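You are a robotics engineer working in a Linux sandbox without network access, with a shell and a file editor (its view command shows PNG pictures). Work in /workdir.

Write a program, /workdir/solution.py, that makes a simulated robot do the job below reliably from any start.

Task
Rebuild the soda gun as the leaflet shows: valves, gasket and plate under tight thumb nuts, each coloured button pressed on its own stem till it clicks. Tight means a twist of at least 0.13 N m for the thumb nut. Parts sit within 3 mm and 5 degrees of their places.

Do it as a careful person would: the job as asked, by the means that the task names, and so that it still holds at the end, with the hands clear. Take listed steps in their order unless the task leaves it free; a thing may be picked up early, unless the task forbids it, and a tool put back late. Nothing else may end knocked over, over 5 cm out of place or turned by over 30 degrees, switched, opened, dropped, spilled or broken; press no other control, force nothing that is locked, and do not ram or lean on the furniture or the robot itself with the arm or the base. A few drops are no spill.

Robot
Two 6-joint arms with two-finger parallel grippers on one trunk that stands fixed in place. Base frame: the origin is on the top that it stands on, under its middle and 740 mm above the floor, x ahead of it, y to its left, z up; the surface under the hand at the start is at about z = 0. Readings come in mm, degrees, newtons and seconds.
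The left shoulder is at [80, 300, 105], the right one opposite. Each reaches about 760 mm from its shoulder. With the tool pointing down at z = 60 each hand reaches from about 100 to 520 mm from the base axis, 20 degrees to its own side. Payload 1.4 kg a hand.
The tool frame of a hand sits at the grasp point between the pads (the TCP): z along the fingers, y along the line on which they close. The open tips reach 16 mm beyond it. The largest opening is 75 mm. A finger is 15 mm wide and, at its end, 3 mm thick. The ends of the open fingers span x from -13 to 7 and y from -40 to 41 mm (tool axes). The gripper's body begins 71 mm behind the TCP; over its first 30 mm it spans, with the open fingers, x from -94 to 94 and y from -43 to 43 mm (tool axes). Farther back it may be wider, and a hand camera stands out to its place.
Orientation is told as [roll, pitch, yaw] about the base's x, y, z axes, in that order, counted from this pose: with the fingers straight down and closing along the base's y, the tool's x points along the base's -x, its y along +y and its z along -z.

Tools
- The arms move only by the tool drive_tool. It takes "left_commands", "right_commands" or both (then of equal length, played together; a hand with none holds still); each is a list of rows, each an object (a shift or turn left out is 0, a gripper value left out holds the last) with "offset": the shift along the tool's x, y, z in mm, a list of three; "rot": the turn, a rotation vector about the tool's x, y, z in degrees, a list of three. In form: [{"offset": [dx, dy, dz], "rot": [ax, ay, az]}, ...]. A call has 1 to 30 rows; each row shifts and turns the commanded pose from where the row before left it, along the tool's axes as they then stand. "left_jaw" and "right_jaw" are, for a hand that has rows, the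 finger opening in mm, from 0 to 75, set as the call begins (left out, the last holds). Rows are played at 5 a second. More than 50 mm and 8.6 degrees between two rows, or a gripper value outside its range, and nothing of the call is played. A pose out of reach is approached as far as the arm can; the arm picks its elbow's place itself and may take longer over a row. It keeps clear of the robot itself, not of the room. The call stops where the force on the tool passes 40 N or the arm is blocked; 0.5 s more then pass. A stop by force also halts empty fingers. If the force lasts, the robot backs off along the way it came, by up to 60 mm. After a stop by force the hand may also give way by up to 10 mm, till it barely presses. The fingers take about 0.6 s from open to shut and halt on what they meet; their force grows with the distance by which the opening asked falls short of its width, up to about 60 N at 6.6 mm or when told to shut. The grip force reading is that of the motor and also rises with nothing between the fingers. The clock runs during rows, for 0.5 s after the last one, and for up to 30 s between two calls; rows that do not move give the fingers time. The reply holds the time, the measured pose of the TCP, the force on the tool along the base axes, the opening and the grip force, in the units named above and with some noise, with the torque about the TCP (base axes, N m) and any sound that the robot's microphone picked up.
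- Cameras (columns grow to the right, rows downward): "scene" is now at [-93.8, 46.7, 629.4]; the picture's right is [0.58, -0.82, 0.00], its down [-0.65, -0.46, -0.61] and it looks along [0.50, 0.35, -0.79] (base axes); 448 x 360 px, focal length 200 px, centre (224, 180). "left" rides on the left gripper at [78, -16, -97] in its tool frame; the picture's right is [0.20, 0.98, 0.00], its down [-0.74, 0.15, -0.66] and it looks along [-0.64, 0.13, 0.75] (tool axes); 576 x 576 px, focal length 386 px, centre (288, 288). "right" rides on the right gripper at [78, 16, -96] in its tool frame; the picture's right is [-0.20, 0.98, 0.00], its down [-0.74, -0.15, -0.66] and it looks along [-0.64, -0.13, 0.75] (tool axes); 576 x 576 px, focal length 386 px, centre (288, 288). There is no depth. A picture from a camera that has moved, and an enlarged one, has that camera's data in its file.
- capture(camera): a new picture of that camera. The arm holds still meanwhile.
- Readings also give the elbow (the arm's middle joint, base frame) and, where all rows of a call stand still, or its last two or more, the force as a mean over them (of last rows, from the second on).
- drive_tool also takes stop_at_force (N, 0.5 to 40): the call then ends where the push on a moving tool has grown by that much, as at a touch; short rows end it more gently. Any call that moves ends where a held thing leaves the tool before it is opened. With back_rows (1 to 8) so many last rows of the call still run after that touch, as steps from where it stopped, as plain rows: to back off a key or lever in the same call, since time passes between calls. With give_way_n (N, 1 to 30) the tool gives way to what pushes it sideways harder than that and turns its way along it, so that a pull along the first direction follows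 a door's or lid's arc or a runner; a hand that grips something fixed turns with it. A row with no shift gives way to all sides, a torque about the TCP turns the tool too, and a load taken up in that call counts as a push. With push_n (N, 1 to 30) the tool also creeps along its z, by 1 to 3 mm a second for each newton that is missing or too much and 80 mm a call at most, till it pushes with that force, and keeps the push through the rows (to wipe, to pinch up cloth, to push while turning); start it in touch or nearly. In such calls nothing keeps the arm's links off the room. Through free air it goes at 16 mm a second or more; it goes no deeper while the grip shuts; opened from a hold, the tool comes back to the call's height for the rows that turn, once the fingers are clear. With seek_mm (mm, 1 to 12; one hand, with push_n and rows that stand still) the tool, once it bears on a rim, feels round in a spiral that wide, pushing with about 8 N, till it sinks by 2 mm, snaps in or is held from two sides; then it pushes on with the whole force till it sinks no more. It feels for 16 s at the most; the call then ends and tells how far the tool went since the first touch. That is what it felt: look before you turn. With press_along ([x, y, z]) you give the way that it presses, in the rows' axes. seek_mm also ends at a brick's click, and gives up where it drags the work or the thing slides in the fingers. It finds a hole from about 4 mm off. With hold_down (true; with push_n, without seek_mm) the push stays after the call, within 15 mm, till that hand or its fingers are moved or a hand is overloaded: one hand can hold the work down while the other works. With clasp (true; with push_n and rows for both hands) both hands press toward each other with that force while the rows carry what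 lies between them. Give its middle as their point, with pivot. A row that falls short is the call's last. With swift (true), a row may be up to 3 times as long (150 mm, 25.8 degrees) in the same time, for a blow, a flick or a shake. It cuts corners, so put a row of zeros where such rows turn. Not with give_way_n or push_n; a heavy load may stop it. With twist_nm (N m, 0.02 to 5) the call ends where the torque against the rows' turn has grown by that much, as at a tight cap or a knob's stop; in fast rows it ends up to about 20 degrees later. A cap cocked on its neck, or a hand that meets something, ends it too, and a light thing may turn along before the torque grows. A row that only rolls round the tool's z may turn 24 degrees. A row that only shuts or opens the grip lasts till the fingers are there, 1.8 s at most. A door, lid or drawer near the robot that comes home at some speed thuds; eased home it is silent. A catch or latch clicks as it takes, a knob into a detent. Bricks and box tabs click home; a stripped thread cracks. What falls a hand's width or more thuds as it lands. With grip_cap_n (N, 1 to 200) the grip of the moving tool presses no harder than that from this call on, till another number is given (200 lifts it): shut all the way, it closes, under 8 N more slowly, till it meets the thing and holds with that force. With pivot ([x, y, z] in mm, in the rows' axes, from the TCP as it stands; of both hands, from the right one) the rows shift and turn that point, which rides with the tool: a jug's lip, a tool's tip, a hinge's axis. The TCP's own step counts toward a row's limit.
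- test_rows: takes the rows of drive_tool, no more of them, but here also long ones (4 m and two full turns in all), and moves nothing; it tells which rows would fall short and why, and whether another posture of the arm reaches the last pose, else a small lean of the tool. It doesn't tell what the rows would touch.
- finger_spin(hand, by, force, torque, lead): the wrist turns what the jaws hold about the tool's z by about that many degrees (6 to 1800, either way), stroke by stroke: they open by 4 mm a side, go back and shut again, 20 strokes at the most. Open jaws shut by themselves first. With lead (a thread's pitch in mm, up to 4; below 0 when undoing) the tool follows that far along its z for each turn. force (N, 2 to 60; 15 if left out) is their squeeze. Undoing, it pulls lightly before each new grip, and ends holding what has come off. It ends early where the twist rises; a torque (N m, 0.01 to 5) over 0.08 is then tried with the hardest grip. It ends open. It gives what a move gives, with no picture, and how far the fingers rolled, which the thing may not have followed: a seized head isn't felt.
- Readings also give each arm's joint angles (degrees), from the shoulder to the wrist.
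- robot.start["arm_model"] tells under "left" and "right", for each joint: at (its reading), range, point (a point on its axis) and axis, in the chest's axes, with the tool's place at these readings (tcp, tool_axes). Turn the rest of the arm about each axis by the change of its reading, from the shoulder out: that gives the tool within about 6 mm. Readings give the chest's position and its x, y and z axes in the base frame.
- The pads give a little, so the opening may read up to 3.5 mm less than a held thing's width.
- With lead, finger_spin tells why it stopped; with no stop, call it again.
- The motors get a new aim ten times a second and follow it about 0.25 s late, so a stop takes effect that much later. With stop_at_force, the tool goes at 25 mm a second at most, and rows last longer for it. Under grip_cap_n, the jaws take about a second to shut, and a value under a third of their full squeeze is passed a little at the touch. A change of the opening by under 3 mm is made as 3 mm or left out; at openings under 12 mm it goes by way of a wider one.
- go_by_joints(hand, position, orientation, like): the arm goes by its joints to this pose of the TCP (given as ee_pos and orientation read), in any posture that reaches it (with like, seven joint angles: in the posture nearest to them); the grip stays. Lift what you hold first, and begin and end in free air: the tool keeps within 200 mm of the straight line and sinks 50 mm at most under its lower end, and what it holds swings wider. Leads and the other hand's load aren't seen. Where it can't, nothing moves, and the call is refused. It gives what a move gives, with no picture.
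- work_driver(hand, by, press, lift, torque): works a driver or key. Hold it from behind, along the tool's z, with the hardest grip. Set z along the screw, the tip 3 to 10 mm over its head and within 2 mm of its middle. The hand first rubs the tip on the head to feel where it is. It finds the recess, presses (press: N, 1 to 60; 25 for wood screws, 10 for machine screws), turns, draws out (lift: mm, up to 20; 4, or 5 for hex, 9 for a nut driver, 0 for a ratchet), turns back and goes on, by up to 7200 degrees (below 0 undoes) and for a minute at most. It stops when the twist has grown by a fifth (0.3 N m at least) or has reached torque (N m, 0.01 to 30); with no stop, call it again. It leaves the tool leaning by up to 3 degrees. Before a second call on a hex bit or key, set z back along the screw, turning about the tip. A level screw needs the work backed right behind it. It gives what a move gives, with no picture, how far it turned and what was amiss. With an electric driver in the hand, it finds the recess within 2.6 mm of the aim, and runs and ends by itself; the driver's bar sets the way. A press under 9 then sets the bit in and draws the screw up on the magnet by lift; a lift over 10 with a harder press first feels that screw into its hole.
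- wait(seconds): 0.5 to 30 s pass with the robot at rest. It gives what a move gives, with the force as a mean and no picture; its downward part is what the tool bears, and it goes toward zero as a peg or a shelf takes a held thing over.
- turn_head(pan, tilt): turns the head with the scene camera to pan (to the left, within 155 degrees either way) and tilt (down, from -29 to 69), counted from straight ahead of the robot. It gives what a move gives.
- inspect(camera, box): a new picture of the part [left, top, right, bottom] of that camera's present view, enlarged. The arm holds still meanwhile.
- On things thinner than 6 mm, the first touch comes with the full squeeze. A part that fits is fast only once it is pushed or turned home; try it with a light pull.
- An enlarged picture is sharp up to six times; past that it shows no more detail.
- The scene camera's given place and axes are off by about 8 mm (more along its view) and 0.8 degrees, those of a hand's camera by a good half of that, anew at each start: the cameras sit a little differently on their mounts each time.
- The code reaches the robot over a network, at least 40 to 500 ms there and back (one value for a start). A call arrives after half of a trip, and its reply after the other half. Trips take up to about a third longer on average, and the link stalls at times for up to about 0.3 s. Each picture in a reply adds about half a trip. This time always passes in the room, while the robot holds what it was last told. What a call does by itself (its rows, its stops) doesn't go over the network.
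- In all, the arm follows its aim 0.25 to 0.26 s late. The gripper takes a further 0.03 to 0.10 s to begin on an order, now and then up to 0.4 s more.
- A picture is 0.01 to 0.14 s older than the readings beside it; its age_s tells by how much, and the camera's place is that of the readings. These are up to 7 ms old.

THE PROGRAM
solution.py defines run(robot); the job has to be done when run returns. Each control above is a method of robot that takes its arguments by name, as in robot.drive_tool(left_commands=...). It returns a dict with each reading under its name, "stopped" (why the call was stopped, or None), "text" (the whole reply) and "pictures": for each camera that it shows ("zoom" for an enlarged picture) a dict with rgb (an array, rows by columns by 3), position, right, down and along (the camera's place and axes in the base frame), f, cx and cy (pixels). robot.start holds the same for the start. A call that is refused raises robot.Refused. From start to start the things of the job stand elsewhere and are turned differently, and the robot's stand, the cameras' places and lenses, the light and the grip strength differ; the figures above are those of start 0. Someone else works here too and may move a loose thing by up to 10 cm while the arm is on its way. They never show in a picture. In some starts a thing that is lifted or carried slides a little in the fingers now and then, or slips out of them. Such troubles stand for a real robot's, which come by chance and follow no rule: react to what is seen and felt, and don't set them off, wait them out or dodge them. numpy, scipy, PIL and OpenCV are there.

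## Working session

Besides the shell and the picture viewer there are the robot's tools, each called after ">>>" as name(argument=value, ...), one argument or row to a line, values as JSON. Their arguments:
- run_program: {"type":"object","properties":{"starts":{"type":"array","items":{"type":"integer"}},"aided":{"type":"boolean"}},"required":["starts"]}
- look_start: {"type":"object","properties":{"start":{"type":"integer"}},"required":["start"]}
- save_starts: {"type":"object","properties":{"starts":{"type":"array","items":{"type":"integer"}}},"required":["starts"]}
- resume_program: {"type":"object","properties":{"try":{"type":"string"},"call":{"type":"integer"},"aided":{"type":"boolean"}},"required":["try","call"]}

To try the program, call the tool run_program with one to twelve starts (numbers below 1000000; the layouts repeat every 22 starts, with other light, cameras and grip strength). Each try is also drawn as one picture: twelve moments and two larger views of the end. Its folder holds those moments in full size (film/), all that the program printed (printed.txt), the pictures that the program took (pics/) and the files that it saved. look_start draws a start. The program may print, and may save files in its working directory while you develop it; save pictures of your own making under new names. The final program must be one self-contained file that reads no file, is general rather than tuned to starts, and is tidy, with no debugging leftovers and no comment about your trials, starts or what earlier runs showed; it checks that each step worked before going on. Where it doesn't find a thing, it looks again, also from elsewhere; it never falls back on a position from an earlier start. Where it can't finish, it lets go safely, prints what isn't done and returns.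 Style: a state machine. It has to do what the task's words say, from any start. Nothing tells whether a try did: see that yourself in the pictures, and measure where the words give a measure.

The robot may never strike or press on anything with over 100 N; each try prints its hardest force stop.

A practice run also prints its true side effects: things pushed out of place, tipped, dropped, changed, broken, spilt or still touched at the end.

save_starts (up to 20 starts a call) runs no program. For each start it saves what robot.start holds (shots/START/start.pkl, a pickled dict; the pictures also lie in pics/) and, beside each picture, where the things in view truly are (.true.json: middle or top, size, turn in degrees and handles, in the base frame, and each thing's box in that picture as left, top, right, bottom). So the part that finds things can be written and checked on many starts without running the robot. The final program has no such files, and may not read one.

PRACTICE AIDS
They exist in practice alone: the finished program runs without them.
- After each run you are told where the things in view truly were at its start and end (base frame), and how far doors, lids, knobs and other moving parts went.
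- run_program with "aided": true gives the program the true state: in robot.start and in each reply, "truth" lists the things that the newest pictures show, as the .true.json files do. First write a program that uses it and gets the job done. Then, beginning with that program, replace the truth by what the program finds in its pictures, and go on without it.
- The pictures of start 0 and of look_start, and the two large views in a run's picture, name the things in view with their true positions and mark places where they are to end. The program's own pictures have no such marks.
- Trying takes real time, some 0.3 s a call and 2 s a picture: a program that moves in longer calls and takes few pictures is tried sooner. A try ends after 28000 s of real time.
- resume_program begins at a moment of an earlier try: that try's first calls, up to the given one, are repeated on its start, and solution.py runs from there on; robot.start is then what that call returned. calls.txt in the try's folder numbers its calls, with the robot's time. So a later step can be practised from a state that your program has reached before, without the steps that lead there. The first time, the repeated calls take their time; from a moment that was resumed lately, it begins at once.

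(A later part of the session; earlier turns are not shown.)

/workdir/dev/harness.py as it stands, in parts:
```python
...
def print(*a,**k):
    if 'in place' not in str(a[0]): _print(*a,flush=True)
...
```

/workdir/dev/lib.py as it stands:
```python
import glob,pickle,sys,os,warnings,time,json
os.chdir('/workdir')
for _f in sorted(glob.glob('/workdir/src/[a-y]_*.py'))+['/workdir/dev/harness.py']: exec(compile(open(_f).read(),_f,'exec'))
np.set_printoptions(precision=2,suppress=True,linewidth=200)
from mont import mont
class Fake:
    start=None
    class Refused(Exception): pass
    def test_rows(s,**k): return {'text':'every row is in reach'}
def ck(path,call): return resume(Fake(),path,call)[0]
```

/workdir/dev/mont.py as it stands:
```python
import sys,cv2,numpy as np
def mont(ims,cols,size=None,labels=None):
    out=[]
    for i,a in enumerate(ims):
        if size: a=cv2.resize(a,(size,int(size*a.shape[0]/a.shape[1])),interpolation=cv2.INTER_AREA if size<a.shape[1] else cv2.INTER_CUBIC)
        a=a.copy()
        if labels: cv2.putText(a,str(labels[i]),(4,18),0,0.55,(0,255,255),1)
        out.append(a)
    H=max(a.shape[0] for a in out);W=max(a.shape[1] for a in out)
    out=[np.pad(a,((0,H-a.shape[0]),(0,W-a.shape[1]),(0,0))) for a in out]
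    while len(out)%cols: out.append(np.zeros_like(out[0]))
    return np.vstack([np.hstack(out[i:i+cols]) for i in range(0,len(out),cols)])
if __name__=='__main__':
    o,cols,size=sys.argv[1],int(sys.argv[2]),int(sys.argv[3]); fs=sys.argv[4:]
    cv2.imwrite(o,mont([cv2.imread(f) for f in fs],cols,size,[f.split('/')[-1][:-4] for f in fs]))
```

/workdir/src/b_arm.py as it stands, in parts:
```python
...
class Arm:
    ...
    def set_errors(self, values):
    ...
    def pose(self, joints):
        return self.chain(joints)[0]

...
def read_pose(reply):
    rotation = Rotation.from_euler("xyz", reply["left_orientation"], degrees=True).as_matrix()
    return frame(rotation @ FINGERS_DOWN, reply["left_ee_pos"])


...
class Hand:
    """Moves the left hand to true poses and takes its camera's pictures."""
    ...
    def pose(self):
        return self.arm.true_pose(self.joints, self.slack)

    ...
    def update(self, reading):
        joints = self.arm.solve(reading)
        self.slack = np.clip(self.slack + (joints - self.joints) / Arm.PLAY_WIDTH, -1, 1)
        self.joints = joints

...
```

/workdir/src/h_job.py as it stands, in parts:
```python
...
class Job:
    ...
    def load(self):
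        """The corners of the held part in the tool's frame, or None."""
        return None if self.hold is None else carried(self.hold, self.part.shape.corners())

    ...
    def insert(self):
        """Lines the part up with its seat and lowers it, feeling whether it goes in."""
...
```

>>> run_program(
  starts=[1,2,3,4,5,6,7,8,9,10,14,17],
  aided=true,
)

```text
start 1: the program ran to its end; ended at 1324 s after 790 calls; force stops 0; side effects: none; picture: runs/024_start1/film.png
truly, at the start (base frame, mm): valve spool middle [480.0, 454.0, 19.0], turned 5.0 degrees; gun gasket middle [466.0, 322.0, 13.0], turned -85.0 degrees; button plate middle [472.0, 72.0, 14.0], turned -92.0 degrees; green button middle [443.0, 205.0, 7.0], turned -11.0 degrees; bar torch middle [398.0, -389.0, 54.0], turned -30.0 degrees; gasket rest middle [466.0, 322.0, 6.0], turned -85.0 degrees; snuffer lid middle [475.0, -245.0, 35.0], turned -90.0 degrees; serving slate middle [360.0, -225.0, 9.0], turned -90.0 degrees; brass chimney middle [255.0, -255.0, 14.0], turned -90.0 degrees; soda gun leaflet middle [624.0, 281.0, 133.0], turned -89.0 degrees; valve holder middle [370.0, 495.0, 9.0], turned -90.0 degrees; rim seal middle [255.0, -155.0, 6.0], turned -90.0 degrees; smoke top middle [475.0, -105.0, 18.0], turned -90.0 degrees; smoker leaflet middle [629.0, -225.0, 133.0], turned -90.0 degrees; plate rest middle [472.0, 72.0, 6.0], turned -92.0 degrees; ice block middle [380.0, -45.0, 22.0], turned -78.0 degrees
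truly, at the end (base frame, mm): valve spool middle [375.0, 322.0, 65.0], turned 172.0 degrees; valve spool middle [345.0, 322.0, 65.0], turned 92.0 degrees; gun gasket middle [359.0, 279.0, 67.0], turned -90.0 degrees; button plate middle [359.0, 281.0, 70.0], turned -90.0 degrees; thumb nut middle [360.0, 356.0, 82.0], turned 1.0 degrees; thumb nut middle [360.0, 204.0, 82.0], turned -52.0 degrees; brown button middle [375.0, 322.0, 83.0], turned -120.0 degrees; green button middle [375.0, 294.0, 83.0], turned 3.0 degrees; red button middle [345.0, 322.0, 83.0], turned 88.0 degrees; blue button middle [345.0, 294.0, 83.0], turned -13.0 degrees; bar torch middle [398.0, -389.0, 54.0], turned -30.0 degrees; snuffer lid middle [475.0, -245.0, 35.0], turned -90.0 degrees; serving slate middle [360.0, -225.0, 9.0], turned -90.0 degrees; brass chimney middle [255.0, -255.0, 14.0], turned -90.0 degrees; rim seal middle [255.0, -155.0, 6.0], turned -90.0 degrees; smoke top middle [475.0, -105.0, 18.0], turned -90.0 degrees
Setback: the valve has not gone in.
Setback: the arm was held up on its way.
The soda gun is rebuilt.
calls 790 real 1470 cpu 50

start 2: the program ran to its end; ended at 1347 s after 805 calls; force stops 0; side effects: none; picture: runs/024_start2/film.png
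truly, at the start (base frame, mm): valve spool middle [425.0, 409.0, 19.0], turned 112.0 degrees; valve spool middle [502.0, 499.0, 19.0], turned 169.0 degrees; gun gasket middle [480.0, 310.0, 13.0], turned -89.0 degrees; button plate middle [477.0, 89.0, 14.0], turned -83.0 degrees; thumb nut middle [119.0, 55.0, 10.0], turned 78.0 degrees; bar torch middle [398.0, -389.0, 54.0], turned -30.0 degrees; snuffer lid middle [475.0, -245.0, 35.0], turned -90.0 degrees; serving slate middle [360.0, -225.0, 9.0], turned -90.0 degrees; gasket rest middle [480.0, 310.0, 6.0], turned -89.0 degrees; brass chimney middle [255.0, -255.0, 14.0], turned -90.0 degrees; valve holder middle [370.0, 495.0, 9.0], turned -90.0 degrees; soda gun leaflet middle [629.0, 280.0, 133.0], turned -90.0 degrees; rim seal middle [255.0, -155.0, 6.0], turned -90.0 degrees; smoke top middle [475.0, -105.0, 18.0], turned -90.0 degrees; smoker leaflet middle [629.0, -225.0, 133.0], turned -90.0 degrees; ice block middle [380.0, -45.0, 22.0], turned -78.0 degrees
truly, at the end (base frame, mm): gun gasket middle [359.0, 279.0, 67.0], turned 90.0 degrees; button plate middle [360.0, 279.0, 70.0], turned -90.0 degrees; thumb nut middle [360.0, 204.0, 82.0], turned 80.0 degrees; thumb nut middle [360.0, 356.0, 82.0], turned 21.0 degrees; brown button middle [375.0, 322.0, 83.0], turned 40.0 degrees; green button middle [375.0, 294.0, 83.0], turned 173.0 degrees; red button middle [345.0, 322.0, 83.0], turned -54.0 degrees; blue button middle [345.0, 294.0, 83.0], turned -29.0 degrees; bar torch middle [398.0, -389.0, 54.0], turned -30.0 degrees; snuffer lid middle [475.0, -245.0, 35.0], turned -90.0 degrees; serving slate middle [360.0, -225.0, 9.0], turned -90.0 degrees; brass chimney middle [255.0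, -255.0, 14.0], turned -90.0 degrees; rim seal middle [255.0, -155.0, 6.0], turned -90.0 degrees; smoke top middle [475.0, -105.0, 18.0], turned -90.0 degrees; smoker leaflet middle [629.0, -225.0, 133.0], turned -90.0 degrees; ice block middle [380.0, -45.0, 22.0], turned -78.0 degrees
Setback: something is in the hand's way.
Setback: the jaws have not caught the part.
The soda gun is rebuilt.
calls 805 real 1498 cpu 42

start 3: the program ran to its end; ended at 1457 s after 746 calls; force stops 0; side effects: none; picture: runs/024_start3/film.png
truly, at the start (base frame, mm): valve spool middle [416.0, 425.0, 19.0], turned 40.0 degrees; valve spool middle [543.0, 533.0, 19.0], turned -34.0 degrees; valve spool middle [414.0, 244.0, 19.0], turned -18.0 degrees; gun gasket middle [473.0, 326.0, 13.0], turned -91.0 degrees; button plate middle [475.0, 130.0, 14.0], turned -90.0 degrees; thumb nut middle [147.0, 207.0, 10.0], turned -41.0 degrees; thumb nut middle [212.0, 181.0, 10.0], turned 179.0 degrees; brown button middle [137.0, 59.0, 7.0], turned -67.0 degrees; green button middle [499.0, 556.0, 7.0], turned 156.0 degrees; bar torch middle [398.0, -389.0, 54.0], turned -30.0 degrees; snuffer lid middle [475.0, -245.0, 35.0], turned -90.0 degrees; gasket rest middle [473.0, 326.0, 6.0], turned -91.0 degrees; serving slate middle [360.0, -225.0, 9.0], turned -90.0 degrees; brass chimney middle [255.0, -255.0, 14.0], turned -90.0 degrees; plate rest middle [475.0, 130.0, 6.0], turned -90.0 degrees; soda gun leaflet middle [625.0, 283.0, 133.0], turned -88.0 degrees
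truly, at the end (base frame, mm): valve spool middle [375.0, 322.0, 65.0], turned 46.0 degrees; gun gasket middle [359.0, 280.0, 67.0], turned 90.0 degrees; button plate middle [359.0, 280.0, 70.0], turned -90.0 degrees; thumb nut middle [360.0, 204.0, 82.0], turned -87.0 degrees; thumb nut middle [360.0, 356.0, 82.0], turned -163.0 degrees; brown button middle [375.0, 322.0, 83.0], turned 15.0 degrees; green button middle [375.0, 294.0, 83.0], turned 5.0 degrees; red button middle [345.0, 322.0, 83.0], turned -51.0 degrees; blue button middle [345.0, 294.0, 83.0], turned -104.0 degrees; bar torch middle [398.0, -389.0, 54.0], turned -30.0 degrees; snuffer lid middle [475.0, -245.0, 35.0], turned -90.0 degrees; serving slate middle [360.0, -225.0, 9.0], turned -90.0 degrees; brass chimney middle [255.0, -255.0, 14.0], turned -90.0 degrees; rim seal middle [255.0, -155.0, 6.0], turned -90.0 degrees; smoke top middle [475.0, -105.0, 18.0], turned -90.0 degrees; smoker leaflet middle [629.0, -225.0, 133.0], turned -90.0 degrees
The soda gun is rebuilt.
calls 746 real 1614 cpu 41

start 4: the program ran to its end; ended at 1415 s after 811 calls; force stops 0; side effects: none; picture: runs/024_start4/film.png
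truly, at the start (base frame, mm): valve spool middle [423.0, 415.0, 19.0], turned -103.0 degrees; valve spool middle [485.0, 463.0, 19.0], turned 137.0 degrees; gun gasket middle [475.0, 340.0, 13.0], turned -90.0 degrees; button plate middle [464.0, 129.0, 14.0], turned -88.0 degrees; thumb nut middle [419.0, 335.0, 10.0], turned -7.0 degrees; bar torch middle [398.0, -389.0, 54.0], turned -30.0 degrees; snuffer lid middle [475.0, -245.0, 35.0], turned -90.0 degrees; serving slate middle [360.0, -225.0, 9.0], turned -90.0 degrees; gasket rest middle [475.0, 340.0, 6.0], turned -90.0 degrees; brass chimney middle [255.0, -255.0, 14.0], turned -90.0 degrees; plate rest middle [464.0, 129.0, 6.0], turned -88.0 degrees; valve holder middle [370.0, 495.0, 9.0], turned -90.0 degrees; soda gun leaflet middle [629.0, 280.0, 133.0], turned -90.0 degrees; rim seal middle [255.0, -155.0, 6.0], turned -90.0 degrees; smoke top middle [475.0, -105.0, 18.0], turned -90.0 degrees; smoker leaflet middle [629.0, -225.0, 133.0], turned -90.0 degrees
truly, at the end (base frame, mm): valve spool middle [375.0, 322.0, 65.0], turned 146.0 degrees; button plate middle [359.0, 279.0, 70.0], turned -90.0 degrees; thumb nut middle [360.0, 356.0, 82.0], turned -53.0 degrees; brown button middle [375.0, 322.0, 83.0], turned -102.0 degrees; green button middle [375.0, 294.0, 83.0], turned 120.0 degrees; red button middle [345.0, 322.0, 83.0], turned -9.0 degrees; blue button middle [345.0, 294.0, 83.0], turned -31.0 degrees; bar torch middle [398.0, -389.0, 54.0], turned -30.0 degrees; snuffer lid middle [475.0, -245.0, 35.0], turned -90.0 degrees; serving slate middle [360.0, -225.0, 9.0], turned -90.0 degrees; brass chimney middle [255.0, -255.0, 14.0], turned -90.0 degrees; rim seal middle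 [255.0, -155.0, 6.0], turned -90.0 degrees; smoke top middle [475.0, -105.0, 18.0], turned -90.0 degrees; smoker leaflet middle [629.0, -225.0, 133.0], turned -90.0 degrees; ice block middle [380.0, -45.0, 22.0], turned -78.0 degrees; gasket rest middle [475.0, 340.0, 6.0], turned -90.0 degrees
Setback: the valve has not gone in.
Setback: the valve has not gone in.
Setback: the valve has not gone in.
Setback: the valve has not gone in.
The soda gun is rebuilt.
calls 811 real 1562 cpu 42

start 5: the program ran to its end; ended at 1300 s after 752 calls; force stops 0; side effects: none; picture: runs/024_start5/film.png
truly, at the start (base frame, mm): valve spool middle [232.0, 482.0, 19.0], turned -26.0 degrees; valve spool middle [318.0, 580.0, 19.0], turned 152.0 degrees; valve spool middle [444.0, 608.0, 19.0], turned 9.0 degrees; gun gasket middle [453.0, 337.0, 13.0], turned -85.0 degrees; button plate middle [470.0, 127.0, 14.0], turned -96.0 degrees; green button middle [365.0, 606.0, 7.0], turned 117.0 degrees; bar torch middle [398.0, -389.0, 54.0], turned -30.0 degrees; snuffer lid middle [475.0, -245.0, 35.0], turned -90.0 degrees; serving slate middle [360.0, -225.0, 9.0], turned -90.0 degrees; brass chimney middle [255.0, -255.0, 14.0], turned -90.0 degrees; rim seal middle [255.0, -155.0, 6.0], turned -90.0 degrees; smoke top middle [475.0, -105.0, 18.0], turned -90.0 degrees; smoker leaflet middle [629.0, -225.0, 133.0], turned -90.0 degrees; valve holder middle [370.0, 495.0, 9.0], turned -90.0 degrees; ice block middle [380.0, -45.0, 22.0], turned -78.0 degrees; ice dish middle [380.0, -45.0, 5.0], turned -90.0 degrees
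truly, at the end (base frame, mm): gun gasket middle [359.0, 280.0, 67.0], turned 90.0 degrees; button plate middle [360.0, 280.0, 70.0], turned -90.0 degrees; thumb nut middle [360.0, 204.0, 82.0], turned 109.0 degrees; thumb nut middle [360.0, 356.0, 82.0], turned -52.0 degrees; brown button middle [375.0, 322.0, 83.0], turned -96.0 degrees; green button middle [375.0, 294.0, 83.0], turned 102.0 degrees; red button middle [345.0, 322.0, 83.0], turned 17.0 degrees; blue button middle [345.0, 294.0, 83.0], turned -83.0 degrees; bar torch middle [398.0, -389.0, 54.0], turned -30.0 degrees; snuffer lid middle [475.0, -245.0, 35.0], turned -90.0 degrees; serving slate middle [360.0, -225.0, 9.0], turned -90.0 degrees; brass chimney middle [255.0, -255.0, 14.0], turned -90.0 degrees; rim seal middle [255.0, -155.0, 6.0], turned -90.0 degrees; smoke top middle [475.0, -105.0, 18.0], turned -90.0 degrees; smoker leaflet middle [629.0, -225.0, 133.0], turned -90.0 degrees; gasket rest middle [453.0, 337.0, 6.0], turned -85.0 degrees
The soda gun is rebuilt.
calls 752 real 1446 cpu 40

start 6: the program ran to its end; ended at 1608 s after 763 calls; force stops 0; side effects: none; picture: runs/024_start6/film.png
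truly, at the start (base frame, mm): valve spool middle [373.0, 571.0, 19.0], turned -86.0 degrees; valve spool middle [354.0, 463.0, 24.0], turned -59.0 degrees; valve spool middle [286.0, 587.0, 19.0], turned 50.0 degrees; valve spool middle [572.0, 529.0, 19.0], turned 101.0 degrees; valve spool middle [443.0, 601.0, 19.0], turned 9.0 degrees; gun gasket middle [490.0, 286.0, 13.0], turned -90.0 degrees; button plate middle [487.0, 91.0, 14.0], turned -91.0 degrees; thumb nut middle [143.0, 306.0, 10.0], turned 28.0 degrees; bar torch middle [398.0, -389.0, 54.0], turned -30.0 degrees; snuffer lid middle [475.0, -245.0, 35.0], turned -90.0 degrees; serving slate middle [360.0, -225.0, 9.0], turned -90.0 degrees; brass chimney middle [255.0, -255.0, 14.0], turned -90.0 degrees; smoke top middle [475.0, -105.0, 18.0], turned -90.0 degrees; rim seal middle [255.0, -155.0, 6.0], turned -90.0 degrees; smoker leaflet middle [629.0, -225.0, 133.0], turned -90.0 degrees; valve holder middle [375.0, 483.0, 9.0], turned -91.0 degrees
truly, at the end (base frame, mm): gun gasket middle [359.0, 280.0, 67.0], turned -90.0 degrees; button plate middle [360.0, 281.0, 70.0], turned 90.0 degrees; thumb nut middle [360.0, 204.0, 82.0], turned -156.0 degrees; thumb nut middle [360.0, 356.0, 82.0], turned -79.0 degrees; brown button middle [375.0, 322.0, 83.0], turned 172.0 degrees; green button middle [375.0, 294.0, 83.0], turned -75.0 degrees; red button middle [345.0, 322.0, 83.0], turned 45.0 degrees; blue button middle [345.0, 294.0, 83.0], turned -30.0 degrees; bar torch middle [398.0, -389.0, 54.0], turned -30.0 degrees; snuffer lid middle [475.0, -245.0, 35.0], turned -90.0 degrees; serving slate middle [360.0, -225.0, 9.0], turned -90.0 degrees; brass chimney middle [255.0, -255.0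, 14.0], turned -90.0 degrees; smoke top middle [475.0, -105.0, 18.0], turned -90.0 degrees; rim seal middle [255.0, -155.0, 6.0], turned -90.0 degrees; smoker leaflet middle [629.0, -225.0, 133.0], turned -90.0 degrees; valve holder middle [375.0, 483.0, 9.0], turned -91.0 degrees
Setback: the jaws have not caught the part.
The soda gun is rebuilt.
calls 763 real 1667 cpu 47

start 7: the program ran to its end; ended at 1525 s after 800 calls; force stops 0; side effects: none; picture: runs/024_start7/film.png
truly, at the start (base frame, mm): valve spool middle [424.0, 360.0, 19.0], turned 76.0 degrees; valve spool middle [416.0, 188.0, 19.0], turned -101.0 degrees; valve spool middle [422.0, 237.0, 19.0], turned -103.0 degrees; gun gasket middle [478.0, 334.0, 13.0], turned -93.0 degrees; button plate middle [475.0, 130.0, 14.0], turned -90.0 degrees; thumb nut middle [130.0, 200.0, 10.0], turned 79.0 degrees; thumb nut middle [144.0, 94.0, 10.0], turned -91.0 degrees; bar torch middle [398.0, -389.0, 54.0], turned -30.0 degrees; snuffer lid middle [475.0, -245.0, 35.0], turned -90.0 degrees; gasket rest middle [478.0, 334.0, 6.0], turned -93.0 degrees; serving slate middle [360.0, -225.0, 9.0], turned -90.0 degrees; brass chimney middle [255.0, -255.0, 14.0], turned -90.0 degrees; plate rest middle [475.0, 130.0, 6.0], turned -90.0 degrees; valve holder middle [370.0, 495.0, 9.0], turned -90.0 degrees; soda gun leaflet middle [627.0, 342.0, 133.0], turned -91.0 degrees; rim seal middle [255.0, -155.0, 6.0], turned -90.0 degrees
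truly, at the end (base frame, mm): valve spool middle [375.0, 322.0, 65.0], turned 70.0 degrees; gun gasket middle [360.0, 280.0, 67.0], turned 90.0 degrees; button plate middle [359.0, 279.0, 70.0], turned -90.0 degrees; thumb nut middle [360.0, 356.0, 82.0], turned 78.0 degrees; thumb nut middle [360.0, 204.0, 82.0], turned -73.0 degrees; brown button middle [375.0, 322.0, 83.0], turned -79.0 degrees; green button middle [375.0, 294.0, 83.0], turned 37.0 degrees; red button middle [345.0, 322.0, 83.0], turned -163.0 degrees; blue button middle [345.0, 294.0, 83.0], turned -96.0 degrees; bar torch middle [398.0, -389.0, 54.0], turned -30.0 degrees; snuffer lid middle [475.0, -245.0, 35.0], turned -90.0 degrees; serving slate middle [360.0, -225.0, 9.0], turned -90.0 degrees; brass chimney middle [255.0, -255.0, 14.0], turned -90.0 degrees; rim seal middle [255.0, -155.0, 6.0], turned -90.0 degrees; smoke top middle [475.0, -105.0, 18.0], turned -90.0 degrees; smoker leaflet middle [629.0, -225.0, 133.0], turned -90.0 degrees
Setback: the white button has not clicked.
Setback: the green button is not where it was.
The soda gun is rebuilt.
calls 800 real 1663 cpu 51

start 8: the program ran to its end; ended at 1482 s after 739 calls; force stops 0; side effects: none; picture: runs/024_start8/film.png
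truly, at the start (base frame, mm): valve spool middle [401.0, 430.0, 19.0], turned -107.0 degrees; valve spool middle [410.0, 270.0, 19.0], turned 130.0 degrees; gun gasket middle [475.0, 340.0, 13.0], turned -90.0 degrees; button plate middle [477.0, 102.0, 14.0], turned -86.0 degrees; thumb nut middle [324.0, 142.0, 10.0], turned 152.0 degrees; thumb nut middle [118.0, 185.0, 10.0], turned -172.0 degrees; bar torch middle [398.0, -389.0, 54.0], turned -30.0 degrees; snuffer lid middle [475.0, -245.0, 35.0], turned -90.0 degrees; serving slate middle [360.0, -225.0, 9.0], turned -90.0 degrees; gasket rest middle [475.0, 340.0, 6.0], turned -90.0 degrees; brass chimney middle [255.0, -255.0, 14.0], turned -90.0 degrees; soda gun leaflet middle [627.0, 280.0, 133.0], turned -91.0 degrees; valve holder middle [370.0, 495.0, 9.0], turned -90.0 degrees; rim seal middle [255.0, -155.0, 6.0], turned -90.0 degrees; smoke top middle [475.0, -105.0, 18.0], turned -90.0 degrees; plate rest middle [477.0, 102.0, 6.0], turned -86.0 degrees
truly, at the end (base frame, mm): valve spool middle [375.0, 322.0, 65.0], turned -101.0 degrees; gun gasket middle [359.0, 280.0, 67.0], turned 90.0 degrees; button plate middle [359.0, 279.0, 70.0], turned -90.0 degrees; thumb nut middle [360.0, 356.0, 82.0], turned -77.0 degrees; thumb nut middle [360.0, 204.0, 82.0], turned 140.0 degrees; brown button middle [375.0, 322.0, 83.0], turned -30.0 degrees; green button middle [375.0, 294.0, 83.0], turned 139.0 degrees; red button middle [345.0, 322.0, 83.0], turned -17.0 degrees; blue button middle [345.0, 294.0, 83.0], turned -151.0 degrees; bar torch middle [398.0, -389.0, 54.0], turned -30.0 degrees; snuffer lid middle [475.0, -245.0, 35.0], turned -90.0 degrees; serving slate middle [360.0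, -225.0, 9.0], turned -90.0 degrees; brass chimney middle [255.0, -255.0, 14.0], turned -90.0 degrees; rim seal middle [255.0, -155.0, 6.0], turned -90.0 degrees; smoke top middle [475.0, -105.0, 18.0], turned -90.0 degrees; smoker leaflet middle [629.0, -225.0, 133.0], turned -90.0 degrees
The soda gun is rebuilt.
calls 739 real 1584 cpu 40

start 9: the program ran to its end; ended at 637 s after 260 calls; force stops 0; side effects: none; picture: runs/024_start9/film.png
truly, at the start (base frame, mm): valve spool middle [424.0, 354.0, 19.0], turned -15.0 degrees; valve spool middle [408.0, 159.0, 19.0], turned -59.0 degrees; gun gasket middle [485.0, 351.0, 13.0], turned -90.0 degrees; button plate middle [486.0, 130.0, 14.0], turned -90.0 degrees; thumb nut middle [138.0, 41.0, 10.0], turned -119.0 degrees; thumb nut middle [270.0, 134.0, 10.0], turned 71.0 degrees; bar torch middle [398.0, -389.0, 54.0], turned -30.0 degrees; snuffer lid middle [475.0, -245.0, 35.0], turned -90.0 degrees; serving slate middle [360.0, -225.0, 9.0], turned -90.0 degrees; gasket rest middle [485.0, 351.0, 6.0], turned -90.0 degrees; brass chimney middle [255.0, -255.0, 14.0], turned -90.0 degrees; plate rest middle [486.0, 130.0, 6.0], turned -90.0 degrees; soda gun leaflet middle [629.0, 280.0, 133.0], turned -90.0 degrees; valve holder middle [370.0, 495.0, 9.0], turned -90.0 degrees; rim seal middle [255.0, -155.0, 6.0], turned -90.0 degrees; smoke top middle [475.0, -105.0, 18.0], turned -90.0 degrees
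truly, at the end (base frame, mm): valve spool middle [345.0, 294.0, 65.0], turned 141.0 degrees; valve spool middle [375.0, 266.0, 65.0], turned -72.0 degrees; valve spool middle [375.0, 294.0, 65.0], turned -25.0 degrees; valve spool middle [375.0, 238.0, 65.0], turned 126.0 degrees; valve spool middle [345.0, 266.0, 65.0], turned -43.0 degrees; gun gasket middle [485.0, 351.0, 13.0], turned -90.0 degrees; button plate middle [486.0, 130.0, 14.0], turned -90.0 degrees; thumb nut middle [138.0, 41.0, 10.0], turned -119.0 degrees; thumb nut middle [270.0, 134.0, 10.0], turned 71.0 degrees; yellow button middle [401.0, 77.0, 7.0], turned -35.0 degrees; bar torch middle [398.0, -389.0, 54.0], turned -30.0 degrees; snuffer lid middle [475.0, -245.0, 35.0], turned -90.0 degrees; serving slate middle [360.0, -225.0, 9.0], turned -90.0 degrees; brass chimney middle [255.0, -255.0, 14.0], turned -90.0 degrees; rim seal middle [255.0, -155.0, 6.0], turned -90.0 degrees; smoke top middle [475.0, -105.0, 18.0], turned -90.0 degrees
Setback: there is no way to take the valve.
Setback: there is no way to take the valve.
Setback: there is no way to take the valve.
Setback: there is no way to take the valve.
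Setback: there is no way to take the valve.
Setback: there is no way to take the valve.
Setback: there is no way to take the valve.
Setback: there is no way to take the valve.
Setback: there is no way to take the valve.
Setback: there is no way to take the valve.
Setback: there is no way to take the valve.
Setback: there is no way to take the valve.
Setback: there is no way to take the valve.
Setback: there is no way to take the valve.
Not done: valve, gasket, plate, thumb nut, thumb nut, white button, yellow button, green button, brown button, purple button, orange button, blue button, red button.
calls 260 real 812 cpu 260

start 10: the program ran to its end; ended at 788 s after 438 calls; force stops 0; side effects: none; picture: runs/024_start10/film.png
truly, at the start (base frame, mm): valve spool middle [409.0, 394.0, 19.0], turned 139.0 degrees; valve spool middle [415.0, 254.0, 19.0], turned -117.0 degrees; valve spool middle [519.0, 494.0, 19.0], turned 147.0 degrees; gun gasket middle [475.0, 340.0, 13.0], turned -90.0 degrees; button plate middle [464.0, 132.0, 14.0], turned -94.0 degrees; white button middle [404.0, 431.0, 7.0], turned -121.0 degrees; bar torch middle [398.0, -389.0, 54.0], turned -30.0 degrees; snuffer lid middle [475.0, -245.0, 35.0], turned -90.0 degrees; serving slate middle [360.0, -225.0, 9.0], turned -90.0 degrees; gasket rest middle [475.0, 340.0, 6.0], turned -90.0 degrees; brass chimney middle [255.0, -255.0, 14.0], turned -90.0 degrees; plate rest middle [464.0, 132.0, 6.0], turned -94.0 degrees; valve holder middle [370.0, 495.0, 9.0], turned -90.0 degrees; soda gun leaflet middle [621.0, 240.0, 133.0], turned -91.0 degrees; rim seal middle [255.0, -155.0, 6.0], turned -90.0 degrees; smoke top middle [475.0, -105.0, 18.0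], turned -90.0 degrees
truly, at the end (base frame, mm): valve spool middle [375.0, 266.0, 65.0], turned 118.0 degrees; valve spool middle [375.0, 294.0, 65.0], turned -141.0 degrees; valve spool middle [345.0, 294.0, 65.0], turned 95.0 degrees; valve spool middle [375.0, 238.0, 65.0], turned 56.0 degrees; valve spool middle [180.0, 601.0, 5.0], turned -131.0 degrees; gun gasket middle [475.0, 340.0, 13.0], turned -90.0 degrees; button plate middle [464.0, 132.0, 14.0], turned -94.0 degrees; brown button middle [129.0, 71.0, 7.0], turned 127.0 degrees; purple button middle [172.0, 7.0, 7.0], turned 144.0 degrees; bar torch middle [398.0, -389.0, 54.0], turned -30.0 degrees; snuffer lid middle [475.0, -245.0, 35.0], turned -90.0 degrees; serving slate middle [360.0, -225.0, 9.0], turned -90.0 degrees; brass chimney middle [255.0, -255.0, 14.0], turned -90.0 degrees; rim seal middle [255.0, -155.0, 6.0], turned -90.0 degrees; smoke top middle [475.0, -105.0, 18.0], turned -90.0 degrees; smoker leaflet middle [629.0, -225.0, 133.0], turned -90.0 degrees
Setback: the valve has not gone in.
Setback: the valve is not on its seat.
Setback: there is no place to put the valve down.
Setback: there is no place to put the valve down.
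Setback: there is no place to put the valve down.
Setback: there is no place to put the valve down.
Setback: there is no place to put the valve down.
Setback: there is no place to put the valve down.
Setback: there is no place to put the valve down.
Setback: there is no place to put the valve down.
Setback: there is no place to put the valve down.
Setback: there is no place to put the valve down.
Setback: there is no place to put the valve down.
Setback: there is no place to put the valve down.
Setback: there is no place to put the valve down.
Setback: there is no place to put the valve down.
Not done: valve, valve, gasket, plate, thumb nut, thumb nut, white button, yellow button, green button, brown button, purple button, orange button, blue button, red button.
calls 438 real 990 cpu 137

start 14: the program ran to its end; ended at 683 s after 573 calls; force stops 0; side effects: none; picture: runs/024_start14/film.png
truly, at the start (base frame, mm): valve spool middle [512.0, 526.0, 19.0], turned 25.0 degrees; valve spool middle [487.0, 483.0, 19.0], turned -42.0 degrees; valve spool middle [410.0, 312.0, 19.0], turned -102.0 degrees; gun gasket middle [470.0, 326.0, 13.0], turned -87.0 degrees; button plate middle [483.0, 82.0, 14.0], turned -92.0 degrees; thumb nut middle [240.0, 198.0, 10.0], turned 42.0 degrees; thumb nut middle [135.0, 219.0, 10.0], turned -100.0 degrees; yellow button middle [471.0, 204.0, 7.0], turned -145.0 degrees; red button middle [490.0, 447.0, 7.0], turned -178.0 degrees; bar torch middle [398.0, -389.0, 54.0], turned -30.0 degrees; snuffer lid middle [475.0, -245.0, 35.0], turned -90.0 degrees; serving slate middle [360.0, -225.0, 9.0], turned -90.0 degrees; gasket rest middle [470.0, 326.0, 6.0], turned -87.0 degrees; brass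 chimney middle [255.0, -255.0, 14.0], turned -90.0 degrees; soda gun leaflet middle [629.0, 280.0, 133.0], turned -90.0 degrees; smoke top middle [475.0, -105.0, 18.0], turned -90.0 degrees
truly, at the end (base frame, mm): valve spool middle [110.0, 337.0, 5.0], turned -172.0 degrees; gun gasket middle [470.0, 326.0, 13.0], turned -87.0 degrees; button plate middle [483.0, 82.0, 14.0], turned -92.0 degrees; thumb nut middle [240.0, 198.0, 10.0], turned 42.0 degrees; thumb nut middle [135.0, 219.0, 10.0], turned -100.0 degrees; green button middle [167.0, 291.0, 7.0], turned 155.0 degrees; purple button middle [218.0, 441.0, 7.0], turned -30.0 degrees; bar torch middle [398.0, -389.0, 54.0], turned -30.0 degrees; snuffer lid middle [475.0, -245.0, 35.0], turned -90.0 degrees; serving slate middle [360.0, -225.0, 9.0], turned -90.0 degrees; brass chimney middle [255.0, -255.0, 14.0], turned -90.0 degrees; smoke top middle [475.0, -105.0, 18.0], turned -90.0 degrees; rim seal middle [255.0, -155.0, 6.0], turned -90.0 degrees; smoker leaflet middle [629.0, -225.0, 133.0], turned -90.0 degrees; ice block middle [380.0, -45.0, 22.0], turned -78.0 degrees; ice dish middle [380.0, -45.0, 5.0], turned -90.0 degrees
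Setback: the valve has not gone in.
Setback: the valve has not gone in.
Setback: the valve is not on its seat.
Setback: something is in the hand's way.
Setback: something is in the hand's way.
Setback: something is in the hand's way.
Setback: something is in the hand's way.
Setback: something is in the hand's way.
Setback: the valve has not gone in.
Setback: something is in the hand's way.
Setback: something is in the hand's way.
Setback: the jaws have not caught the part.
Setback: the robot refuses all ways from here.
Setback: the robot refuses all ways from here.
Setback: the valve is not where it was.
Setback: there is no way to take the valve.
Setback: the robot refuses all ways from here.
Setback: there is no way to take the valve.
Setback: the robot refuses all ways from here.
Setback: there is no way to take the valve.
Setback: the robot refuses all ways from here.
Setback: there is no way to take the valve.
Setback: the robot refuses all ways from here.
Setback: there is no way to take the valve.
Setback: the robot refuses all ways from here.
Not done: valve, valve, gasket, plate, thumb nut, thumb nut, white button, yellow button, green button, brown button, purple button, orange button, blue button, red button.
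calls 573 real 793 cpu 63

start 17: the program crashed; ended at 87 s after 56 calls; force stops 0; side effects: none; picture: runs/024_start17/film.png
truly, at the start (base frame, mm): valve spool middle [365.0, 360.0, 19.0], turned 93.0 degrees; valve spool middle [372.0, 230.0, 5.0], turned 91.0 degrees; gun gasket middle [416.0, 330.0, 13.0], turned -89.0 degrees; button plate middle [419.0, 134.0, 14.0], turned -86.0 degrees; thumb nut middle [105.0, 136.0, 10.0], turned -153.0 degrees; snuffer lid middle [425.0, -245.0, 35.0], turned -90.0 degrees; gasket rest middle [416.0, 330.0, 6.0], turned -89.0 degrees; bar torch middle [348.0, -389.0, 54.0], turned -30.0 degrees; serving slate middle [310.0, -225.0, 9.0], turned -90.0 degrees; soda gun leaflet middle [579.0, 280.0, 133.0], turned -90.0 degrees; smoker leaflet middle [579.0, -225.0, 133.0], turned -90.0 degrees; plate rest middle [419.0, 134.0, 6.0], turned -86.0 degrees; smoke top middle [425.0, -105.0, 18.0], turned -90.0 degrees; brass chimney middle [205.0, -255.0, 14.0], turned -90.0 degrees; valve holder middle [337.0, 498.0, 9.0], turned -94.0 degrees; rim seal middle [205.0, -155.0, 6.0], turned -90.0 degrees
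truly, at the end (base frame, mm): valve spool middle [365.0, 360.0, 19.0], turned 93.0 degrees; valve spool middle [372.0, 230.0, 5.0], turned 91.0 degrees; gun gasket middle [416.0, 330.0, 13.0], turned -89.0 degrees; button plate middle [419.0, 134.0, 14.0], turned -86.0 degrees; thumb nut middle [105.0, 136.0, 10.0], turned -153.0 degrees; snuffer lid middle [425.0, -245.0, 35.0], turned -90.0 degrees; bar torch middle [348.0, -389.0, 54.0], turned -30.0 degrees; serving slate middle [310.0, -225.0, 9.0], turned -90.0 degrees; smoker leaflet middle [579.0, -225.0, 133.0], turned -90.0 degrees; gasket rest middle [416.0, 330.0, 6.0], turned -89.0 degrees; smoke top middle [425.0, -105.0, 18.0], turned -90.0 degrees; brass chimney middle [205.0, -255.0, 14.0], turned -90.0 degrees; soda gun leaflet middle [579.0, 280.0, 133.0], turned -90.0 degrees; plate rest middle [419.0, 134.0, 6.0], turned -86.0 degrees; rim seal middle [205.0, -155.0, 6.0], turned -90.0 degrees; ice block middle [330.0, -45.0, 22.0], turned -78.0 degrees
Setback: the gun is not to be seen.
calls 56 real 111 cpu 3
Traceback (most recent call last):
  File "solution.py", line 2101, in run
    if 'arm_model' in robot.start: job=Job(Spy(robot)); return drive(job,job.survey)
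                                                               ~~~~~^^^^^^^^^^^^^^^^
  File "solution.py", line 2096, in drive
    if name=='survey': line.append('\n  '+'; '.join('%s %s %.2f%s'%(p.kind,p.middle.round(),p.score,margin(p)) for p in job.bench.parts)+' shifts %s'%[(m@job.bench.gun.pose-job.bench.gun.pose)[:3,3] for m in job.scout.sheet_shifts.values()]+' gun %s'%job.bench.gun.pose[:2,3])
                                                                                                                                                                                                                                                           ~~~~~~~~~~~~~~~~~~^^^^^^
TypeError: 'NoneType' object is not subscriptable
```

```bash
cd /workdir; for s in 1 2 4 6 7; do echo "== $s"; grep -A1 '\*\*' runs/024_start$s/trace.txt | cut -c1-620; done
```

```text
== 1
  CHOOSE:146 APPROACH:146 [grasp y0 p0 r0 a0 o19] AIM:148 [confirm@150 1.35 [255. 138.  18.] [ 0.5 -1.7 -0. ] t0] TAKE:150 CARRY:157 GAUGE:159 [gauge@160 0.74 [-0.8 -0.1  0.2] lean -0.2->0.2] INSERT:160 [rim@161 1.13 [ 0.7 -0.1  0. ]] ** the valve has not gone in
  RECOVER:167 [down [-0.6  0.2 18.3] od 12 F[1.3, -0.7, 8.5]] CARRY:169 GAUGE:171 [gauge@172 0.80 [ 0.1 -0.  -0.2] lean 0.2->0.2] INSERT:172 [rim@173 1.13 [0.9 0.  0. ]] [down [ 2.  -0.4 -1.4] od 9 F[2.7, -0.8, 5.1]] CHECK:184 [seated@185 1.38 [ 1.4  0.1 -0.4] t0.4]
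--
  CHOOSE:212 APPROACH:212 [grasp y0 p-8 r0 a0 o19] [!214 left hand out of reach, approached as far as the arm can: row 12 (row 12: joint 4 at its end (1 is at the shou] ** the arm was held up on its way
  RECOVER:214
== 2
  CHOOSE:124 APPROACH:124 [grasp y-30 p0 r0 a0 o19] AIM:126 [confirm@128 1.32 [217. 296.  19.] [-0.   0.1  0. ] t0] TAKE:128 ** something is in the hand's way
  RECOVER:138
--
  CHOOSE:299 APPROACH:299 [grasp y90 p0 r0 a0 o69] AIM:301 [confirm@303 1.36 [494. 312.  13.] [ 0.8 -1.1 -0.4] t0] TAKE:303 ** the jaws have not caught the part
  RECOVER:310
== 4
  CHOOSE:82 APPROACH:82 [grasp y0 p-32 r0 a0 o19] AIM:84 [confirm@86 1.16 [306. 297.  18.] [ 0.3 -0.1 -0.1] t0] TAKE:86 CARRY:94 GAUGE:96 [gauge@97 1.25 [ 0.2 -0.6 -0.6] lean 32.0->32.5] INSERT:97 [rim@98 1.13 [-0.5  0.2  0. ]] ** the valve has not gone in
  RECOVER:103 [down [ 6.9  1.5 19.8] od 14 F[-0.6, 0.4, 5.4]] CARRY:105 GAUGE:107 [gauge@108 1.19 [ 0.  -0.1 -0. ] lean 32.5->32.7] INSERT:108 [rim@109 1.13 [-0.6  0.1  0. ]] ** the valve has not gone in
  RECOVER:112 [down [-0.2  0.2 17.9] od 12 F[-2.8, 0.3, 7.5]] CARRY:114 GAUGE:116 [gauge@117 1.20 [ 0.  -0.  -0.1] lean 32.7->32.7] INSERT:117 [rim@118 1.13 [0.2 0.1 0. ]] ** the valve has not gone in
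  RECOVER:122 [down [ 9.1  0.6 19.6] od 14 F[-1.4, -0.3, 6.7]] CARRY:124 GAUGE:126 [gauge@127 1.20 [-0.1  0.   0.1] lean 32.7->32.7] INSERT:127 [rim@128 1.13 [-0.2  0.   0. ]] [down [ 0.1 -0.2 -0.3] od 11 F[-2.0, -0.2, 9.3]] CHECK:135 [seated@136 1.37 [ 0.6  0.3 -0.3] t0.1]
--
  CHOOSE:222 APPROACH:222 [grasp y0 p-8 r0 a0 o19] AIM:224 [confirm@226 1.34 [483. 469.  18.] [ 0.6 -0.5 -0.1] t0] TAKE:226 CARRY:234 GAUGE:236 [gauge@237 1.19 [ 1.3 -0.5 -1.2] lean 7.7->8.2] INSERT:237 [rim@238 1.13 [ 0.3 -0.   0. ]] ** the valve has not gone in
  RECOVER:244 [down [ 2.2 -0.3 19.8] od 14 F[2.3, -0.4, 9.4]] CARRY:246 GAUGE:248 [gauge@249 1.14 [ 0.2 -0.1 -0.3] lean 8.2->8.1] INSERT:249 [rim@250 1.13 [ 0.3 -0.1  0. ]] [down [0.2 0.2 0.6] od 11 F[2.8, 0.2, 7.1]] CHECK:261 [seated@262 1.21 [ 0.2  0.8 -0.7] t0.4]
== 6
  CHOOSE:313 APPROACH:313 [grasp y115 p0 r0 a0 o69] AIM:316 [confirm@318 1.39 [487.  91.  14.] [-0.1 -0.2 -0.3] t0] TAKE:318 ** the jaws have not caught the part
  RECOVER:325
== 7
  CHOOSE:538 APPROACH:538 [grasp y-60 p0 r10 a0 o27] AIM:540 [confirm@542 1.01 [108. 377.   7.] [0.8 0.1 0.1] t0 col -16/18] TAKE:542 CARRY:549 GAUGE:551 [gauge@552 0.58 [-0.2  0.3  1.8] lean 0.4->7.0] CARRY:552 GAUGE:554 [gauge@555 0.62 [-0.2  0.1  0.3] lean 7.0->7.4] INSERT:555 [rim@556 1.15 [ 1.1 -0.5 -0. ]] PRESS:562 [down [  1.7  -0.1 -11.9] od 54 F[-5.0, 1.1, 30.7]] ** the white button has not clicked
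  RECOVER:576
--
  CHOOSE:617 APPROACH:617 [grasp y75 p0 r0 a0 o27] AIM:619 [confirm@621 0.02 NONE at [243.3 306.3   7. ]] ** the green button is not where it was
  RECOVER:621
```

```bash
cd /workdir; cat > dev/tr.py <<'E'
import sys; sys.path.insert(0,'/workdir/dev')
from lib import *
D=pickle.load(open('/workdir/runs/'+sys.argv[1]+'/data.pkl','rb'));K=set(eval(sys.argv[2]))
np.set_printoptions(precision=1)
class R: start=D['start']
h=Hand(R); h.arm.set_errors(D['values'])
for n,name,k,r in D['log']:
    if 'left_ee_pos' in r:
        if n+3<min(K): continue
        if n>max(K): break
        h.update(read_pose(r))
    if n in K:
        x=[l for l in r['text'].split('\n') if not l.startswith(('left_','right_','time','chest','head','left joints allow','stops so far'))]
        if 'left_ee_pos' in r: print(n,k.get('left_commands'),{a:b for a,b in k.items() if a!='left_commands'} or '',h.pose[:3,3],'J',h.joints,'F',r['left_ft_force'],'o',r['left_opening'],' | '.join(x)[:int(sys.argv[3]) if len(sys.argv)>3 else 200])
        else: print(n,name,' | '.join(x)[:int(sys.argv[3]) if len(sys.argv)>3 else 200] if name=='test_rows' else '')
E
export OMP_NUM_THREADS=1; python3 dev/tr.py 024_start4 'range(96,135)'; python3 dev/tr.py 024_start4 'range(236,245)'; python3 dev/tr.py 024_start1 'list(range(159,168))+[213,214]' 400
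```

```text
96 8  [370.8 326.8 121. ] J [ -4.8 -10.1 117.3  41.5  88.5   1.7] F [0.1, -0.2, -0.9] o 5.5 
97 inspect 
98 inspect 
99 5  [369.3 326.8 103.9] J [ -4.8 -10.2 121.2  37.6  88.5   1.7] F [1.2, 0.3, 0.9] o 5.5 
100 2  [368.9 327.4 104.3] J [ -4.9 -10.2 121.2  37.7  88.6   1.7] F [-1.1, -0.2, -1.4] o 5.5 
101 2  [370.1 327.5 107. ] J [ -4.9 -10.4 120.8  37.8  88.6   1.7] F [0.0, -0.4, -0.1] o 5.5 
102 2  [370.4 328.1 106.8] J [ -5.  -10.3 120.8  37.8  88.4   1.2] F [-3.5, -0.6, -2.1] o 5.5 
103 11  [376.3 329.  103.7] J [ -5.1 -10.8 122.9  33.8  88.4   1.1] F [-0.6, 0.4, 5.4] o 5.5 
104 4  [371.5 329.3 106.6] J [ -5.3 -10.7 121.4  36.7  88.3   1. ] F [-3.4, -1.0, -2.7] o 5.5 
105 3  [371.  329.4 116.7] J [ -5.  -10.2 118.5  40.1  88.5   1.4] F [-0.6, 0.3, -0.5] o 5.5 
106 test_rows every row is in reach
107 4  [368.8 329.2 117.7] J [ -5.  -10.4 118.2  40.9  88.5   1.4] F [2.6, 0.8, 1.2] o 5.5 
108 inspect 
109 inspect 
110 4  [370.  327.5 107.6] J [ -4.8 -10.6 120.9  37.7  88.4   1.6] F [1.1, 0.2, 0.8] o 5.5 
111 2  [370.5 327.8 107.3] J [ -4.7 -10.6 121.1  37.3  88.7   1.9] F [0.7, 0.4, 0.1] o 5.5 
112 11  [370.  327.9 101.9] J [ -4.8 -11.2 123.1  35.3  88.7   1.9] F [-2.8, 0.3, 7.5] o 5.5 
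113 4  [369.7 327.7 101. ] J [ -4.7 -10.9 122.9  35.5  88.7   1.9] F [-2.0, -0.3, -0.5] o 5.5 
114 4  [372.5 328.5 116.5] J [ -4.8 -10.  118.3  39.9  88.8   1.6] F [-1.6, -1.3, -0.4] o 5.5 
115 test_rows every row is in reach
116 4  [369.4 328.  117.2] J [ -5.1 -10.6 118.7  40.3  88.5   1.6] F [2.1, -0.2, 2.2] o 5.5 
117 inspect 
118 inspect 
119 4  [372.9 328.3 108.7] J [ -5.  -10.1 120.4  37.6  88.5   1.6] F [-0.5, -0.3, 0.1] o 5.5 
120 2  [372.8 328.3 106.2] J [ -4.9 -10.  120.8  37.1  88.5   1.6] F [-0.7, -0.2, 0.9] o 5.5 
121 2  [372.7 328.1 106.2] J [ -4.5 -10.1 120.9  37.   89.    1.6] F [-1.4, -0.7, 1.2] o 5.5 
122 11  [378.7 328.1 103.5] J [ -4.4 -10.1 122.3  33.9  89.1   1.7] F [-1.4, -0.3, 6.7] o 5.7 
123 4  [373.5 327.7 104. ] J [ -4.4  -9.9 121.2  36.5  89.1   1.7] F [-0.1, -0.2, 0.4] o 5.7 
124 3  [370.6 327.4 113.3] J [ -4.4 -10.  118.9  39.9  89.    1.7] F [0.1, 0.9, -0.7] o 5.7 
125 test_rows every row is in reach
126 4  [369.9 327.9 117.7] J [ -4.9 -10.3 118.3  40.6  88.7   1.7] F [0.2, 0.0, 0.5] o 5.7 
127 inspect 
128 inspect 
129 4  [369.4 327.5 107.5] J [ -4.9 -10.6 121.   37.8  88.5   1.7] F [3.6, 0.1, 1.0] o 5.7 
130 2  [369.  327.5 106.7] J [ -4.9 -10.7 121.2  37.6  88.5   1.7] F [0.2, -1.4, -0.5] o 5.7 
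131 11  [369.8 327.8  92.5] J [ -5.  -10.5 124.5  33.6  88.6   1.7] F [-0.4, 0.2, 0.4] o 5.7 
132 11  [370.3 327.6  83.7] J [ -5.  -10.3 126.6  31.   88.5   1.7] F [-2.0, -0.2, 9.3] o 5.7 
133 4  [370.4 328.   84.1] J [ -5.  -10.2 126.2  31.4  88.6   1.7] F [-2.8, -0.5, 1.2] o 5.7 
134 3 {'left_jaw': 15} [370.5 328.1  84.2] J [ -4.9 -10.2 126.2  31.4  88.6   1.8] F [0.5, 0.0, 0.3] o 15.6 
236 15  [343.9 331.5 116.5] J [-5.9  6.7 98.3 68.7 88.4  1.3] F [1.4, -0.4, 0.4] o 5.5 
237 inspect 
238 inspect 
239 4  [344.3 327.  106.6] J [ -5.1   5.9 101.4  65.5  88.4   1.9] F [0.8, 0.2, 0.1] o 5.5 
240 2  [344.3 327.  106.6] J [ -5.1   5.9 101.4  65.5  88.4   1.9] F [-0.6, 0.5, 0.1] o 5.5 
241 2  [344.8 327.  106.6] J [ -5.2   5.9 101.3  65.4  88.5   2.1] F [-0.9, -1.2, -0.1] o 5.5 
242 2  [344.9 327.  106.6] J [ -5.3   6.  101.3  65.4  88.5   2.1] F [0.1, -0.3, 0.2] o 5.5 
243 2  [344.8 327.4 106.7] J [ -5.4   5.9 101.4  65.3  88.5   2. ] F [-0.2, -0.5, -0.5] o 5.5 
244 11  [345.5 327.5 103.8] J [ -5.5   4.7 103.3  63.   88.4   2. ] F [2.3, -0.4, 9.4] o 5.5 
159 12  [362.  235.1 118.8] J [11.7 18.9 83.1 75.6 91.1  1.8] F [2.0, 0.1, 0.3] o 5.6 
160 inspect 
161 inspect 
162 5  [359.  235.8 106. ] J [11.7 17.5 87.7 71.7 91.1  1.9] F [1.0, -0.2, 0.0] o 5.6 
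163 2  [358.9 236.  106.2] J [11.8 17.5 87.7 71.7 91.1  1.9] F [0.2, 0.6, -0.2] o 5.6 
164 2  [360.3 235.9 107.3] J [12.  17.5 87.3 71.8 91.1  2. ] F [0.1, 0.7, -1.1] o 5.6 
165 2  [359.6 235.4 106.9] J [12.1 17.5 87.5 71.7 91.1  2.2] F [2.4, -1.7, 0.0] o 5.6 
166 2  [359.5 235.1 106.8] J [12.1 17.5 87.6 71.7 91.1  2.1] F [2.2, 0.0, -0.4] o 5.6 
167 11  [357.1 235.3 102. ] J [12.1 16.2 90.2 69.5 91.1  2.1] F [1.3, -0.7, 8.5] o 5.6 
213 test_rows every row is in reach
214 15 {'left_jaw': 19} [481.7 447.3 132.1] J [-19.3  45.9  36.3  83.   91.7   2.7] F [-1.0, 0.0, -1.3] o 18.6 left hand out of reach, approached as far as the arm can: row 12 (row 12: joint 4 at its end (1 is at the shoulder); short by 9.0 mm and 1.0 degrees)
```

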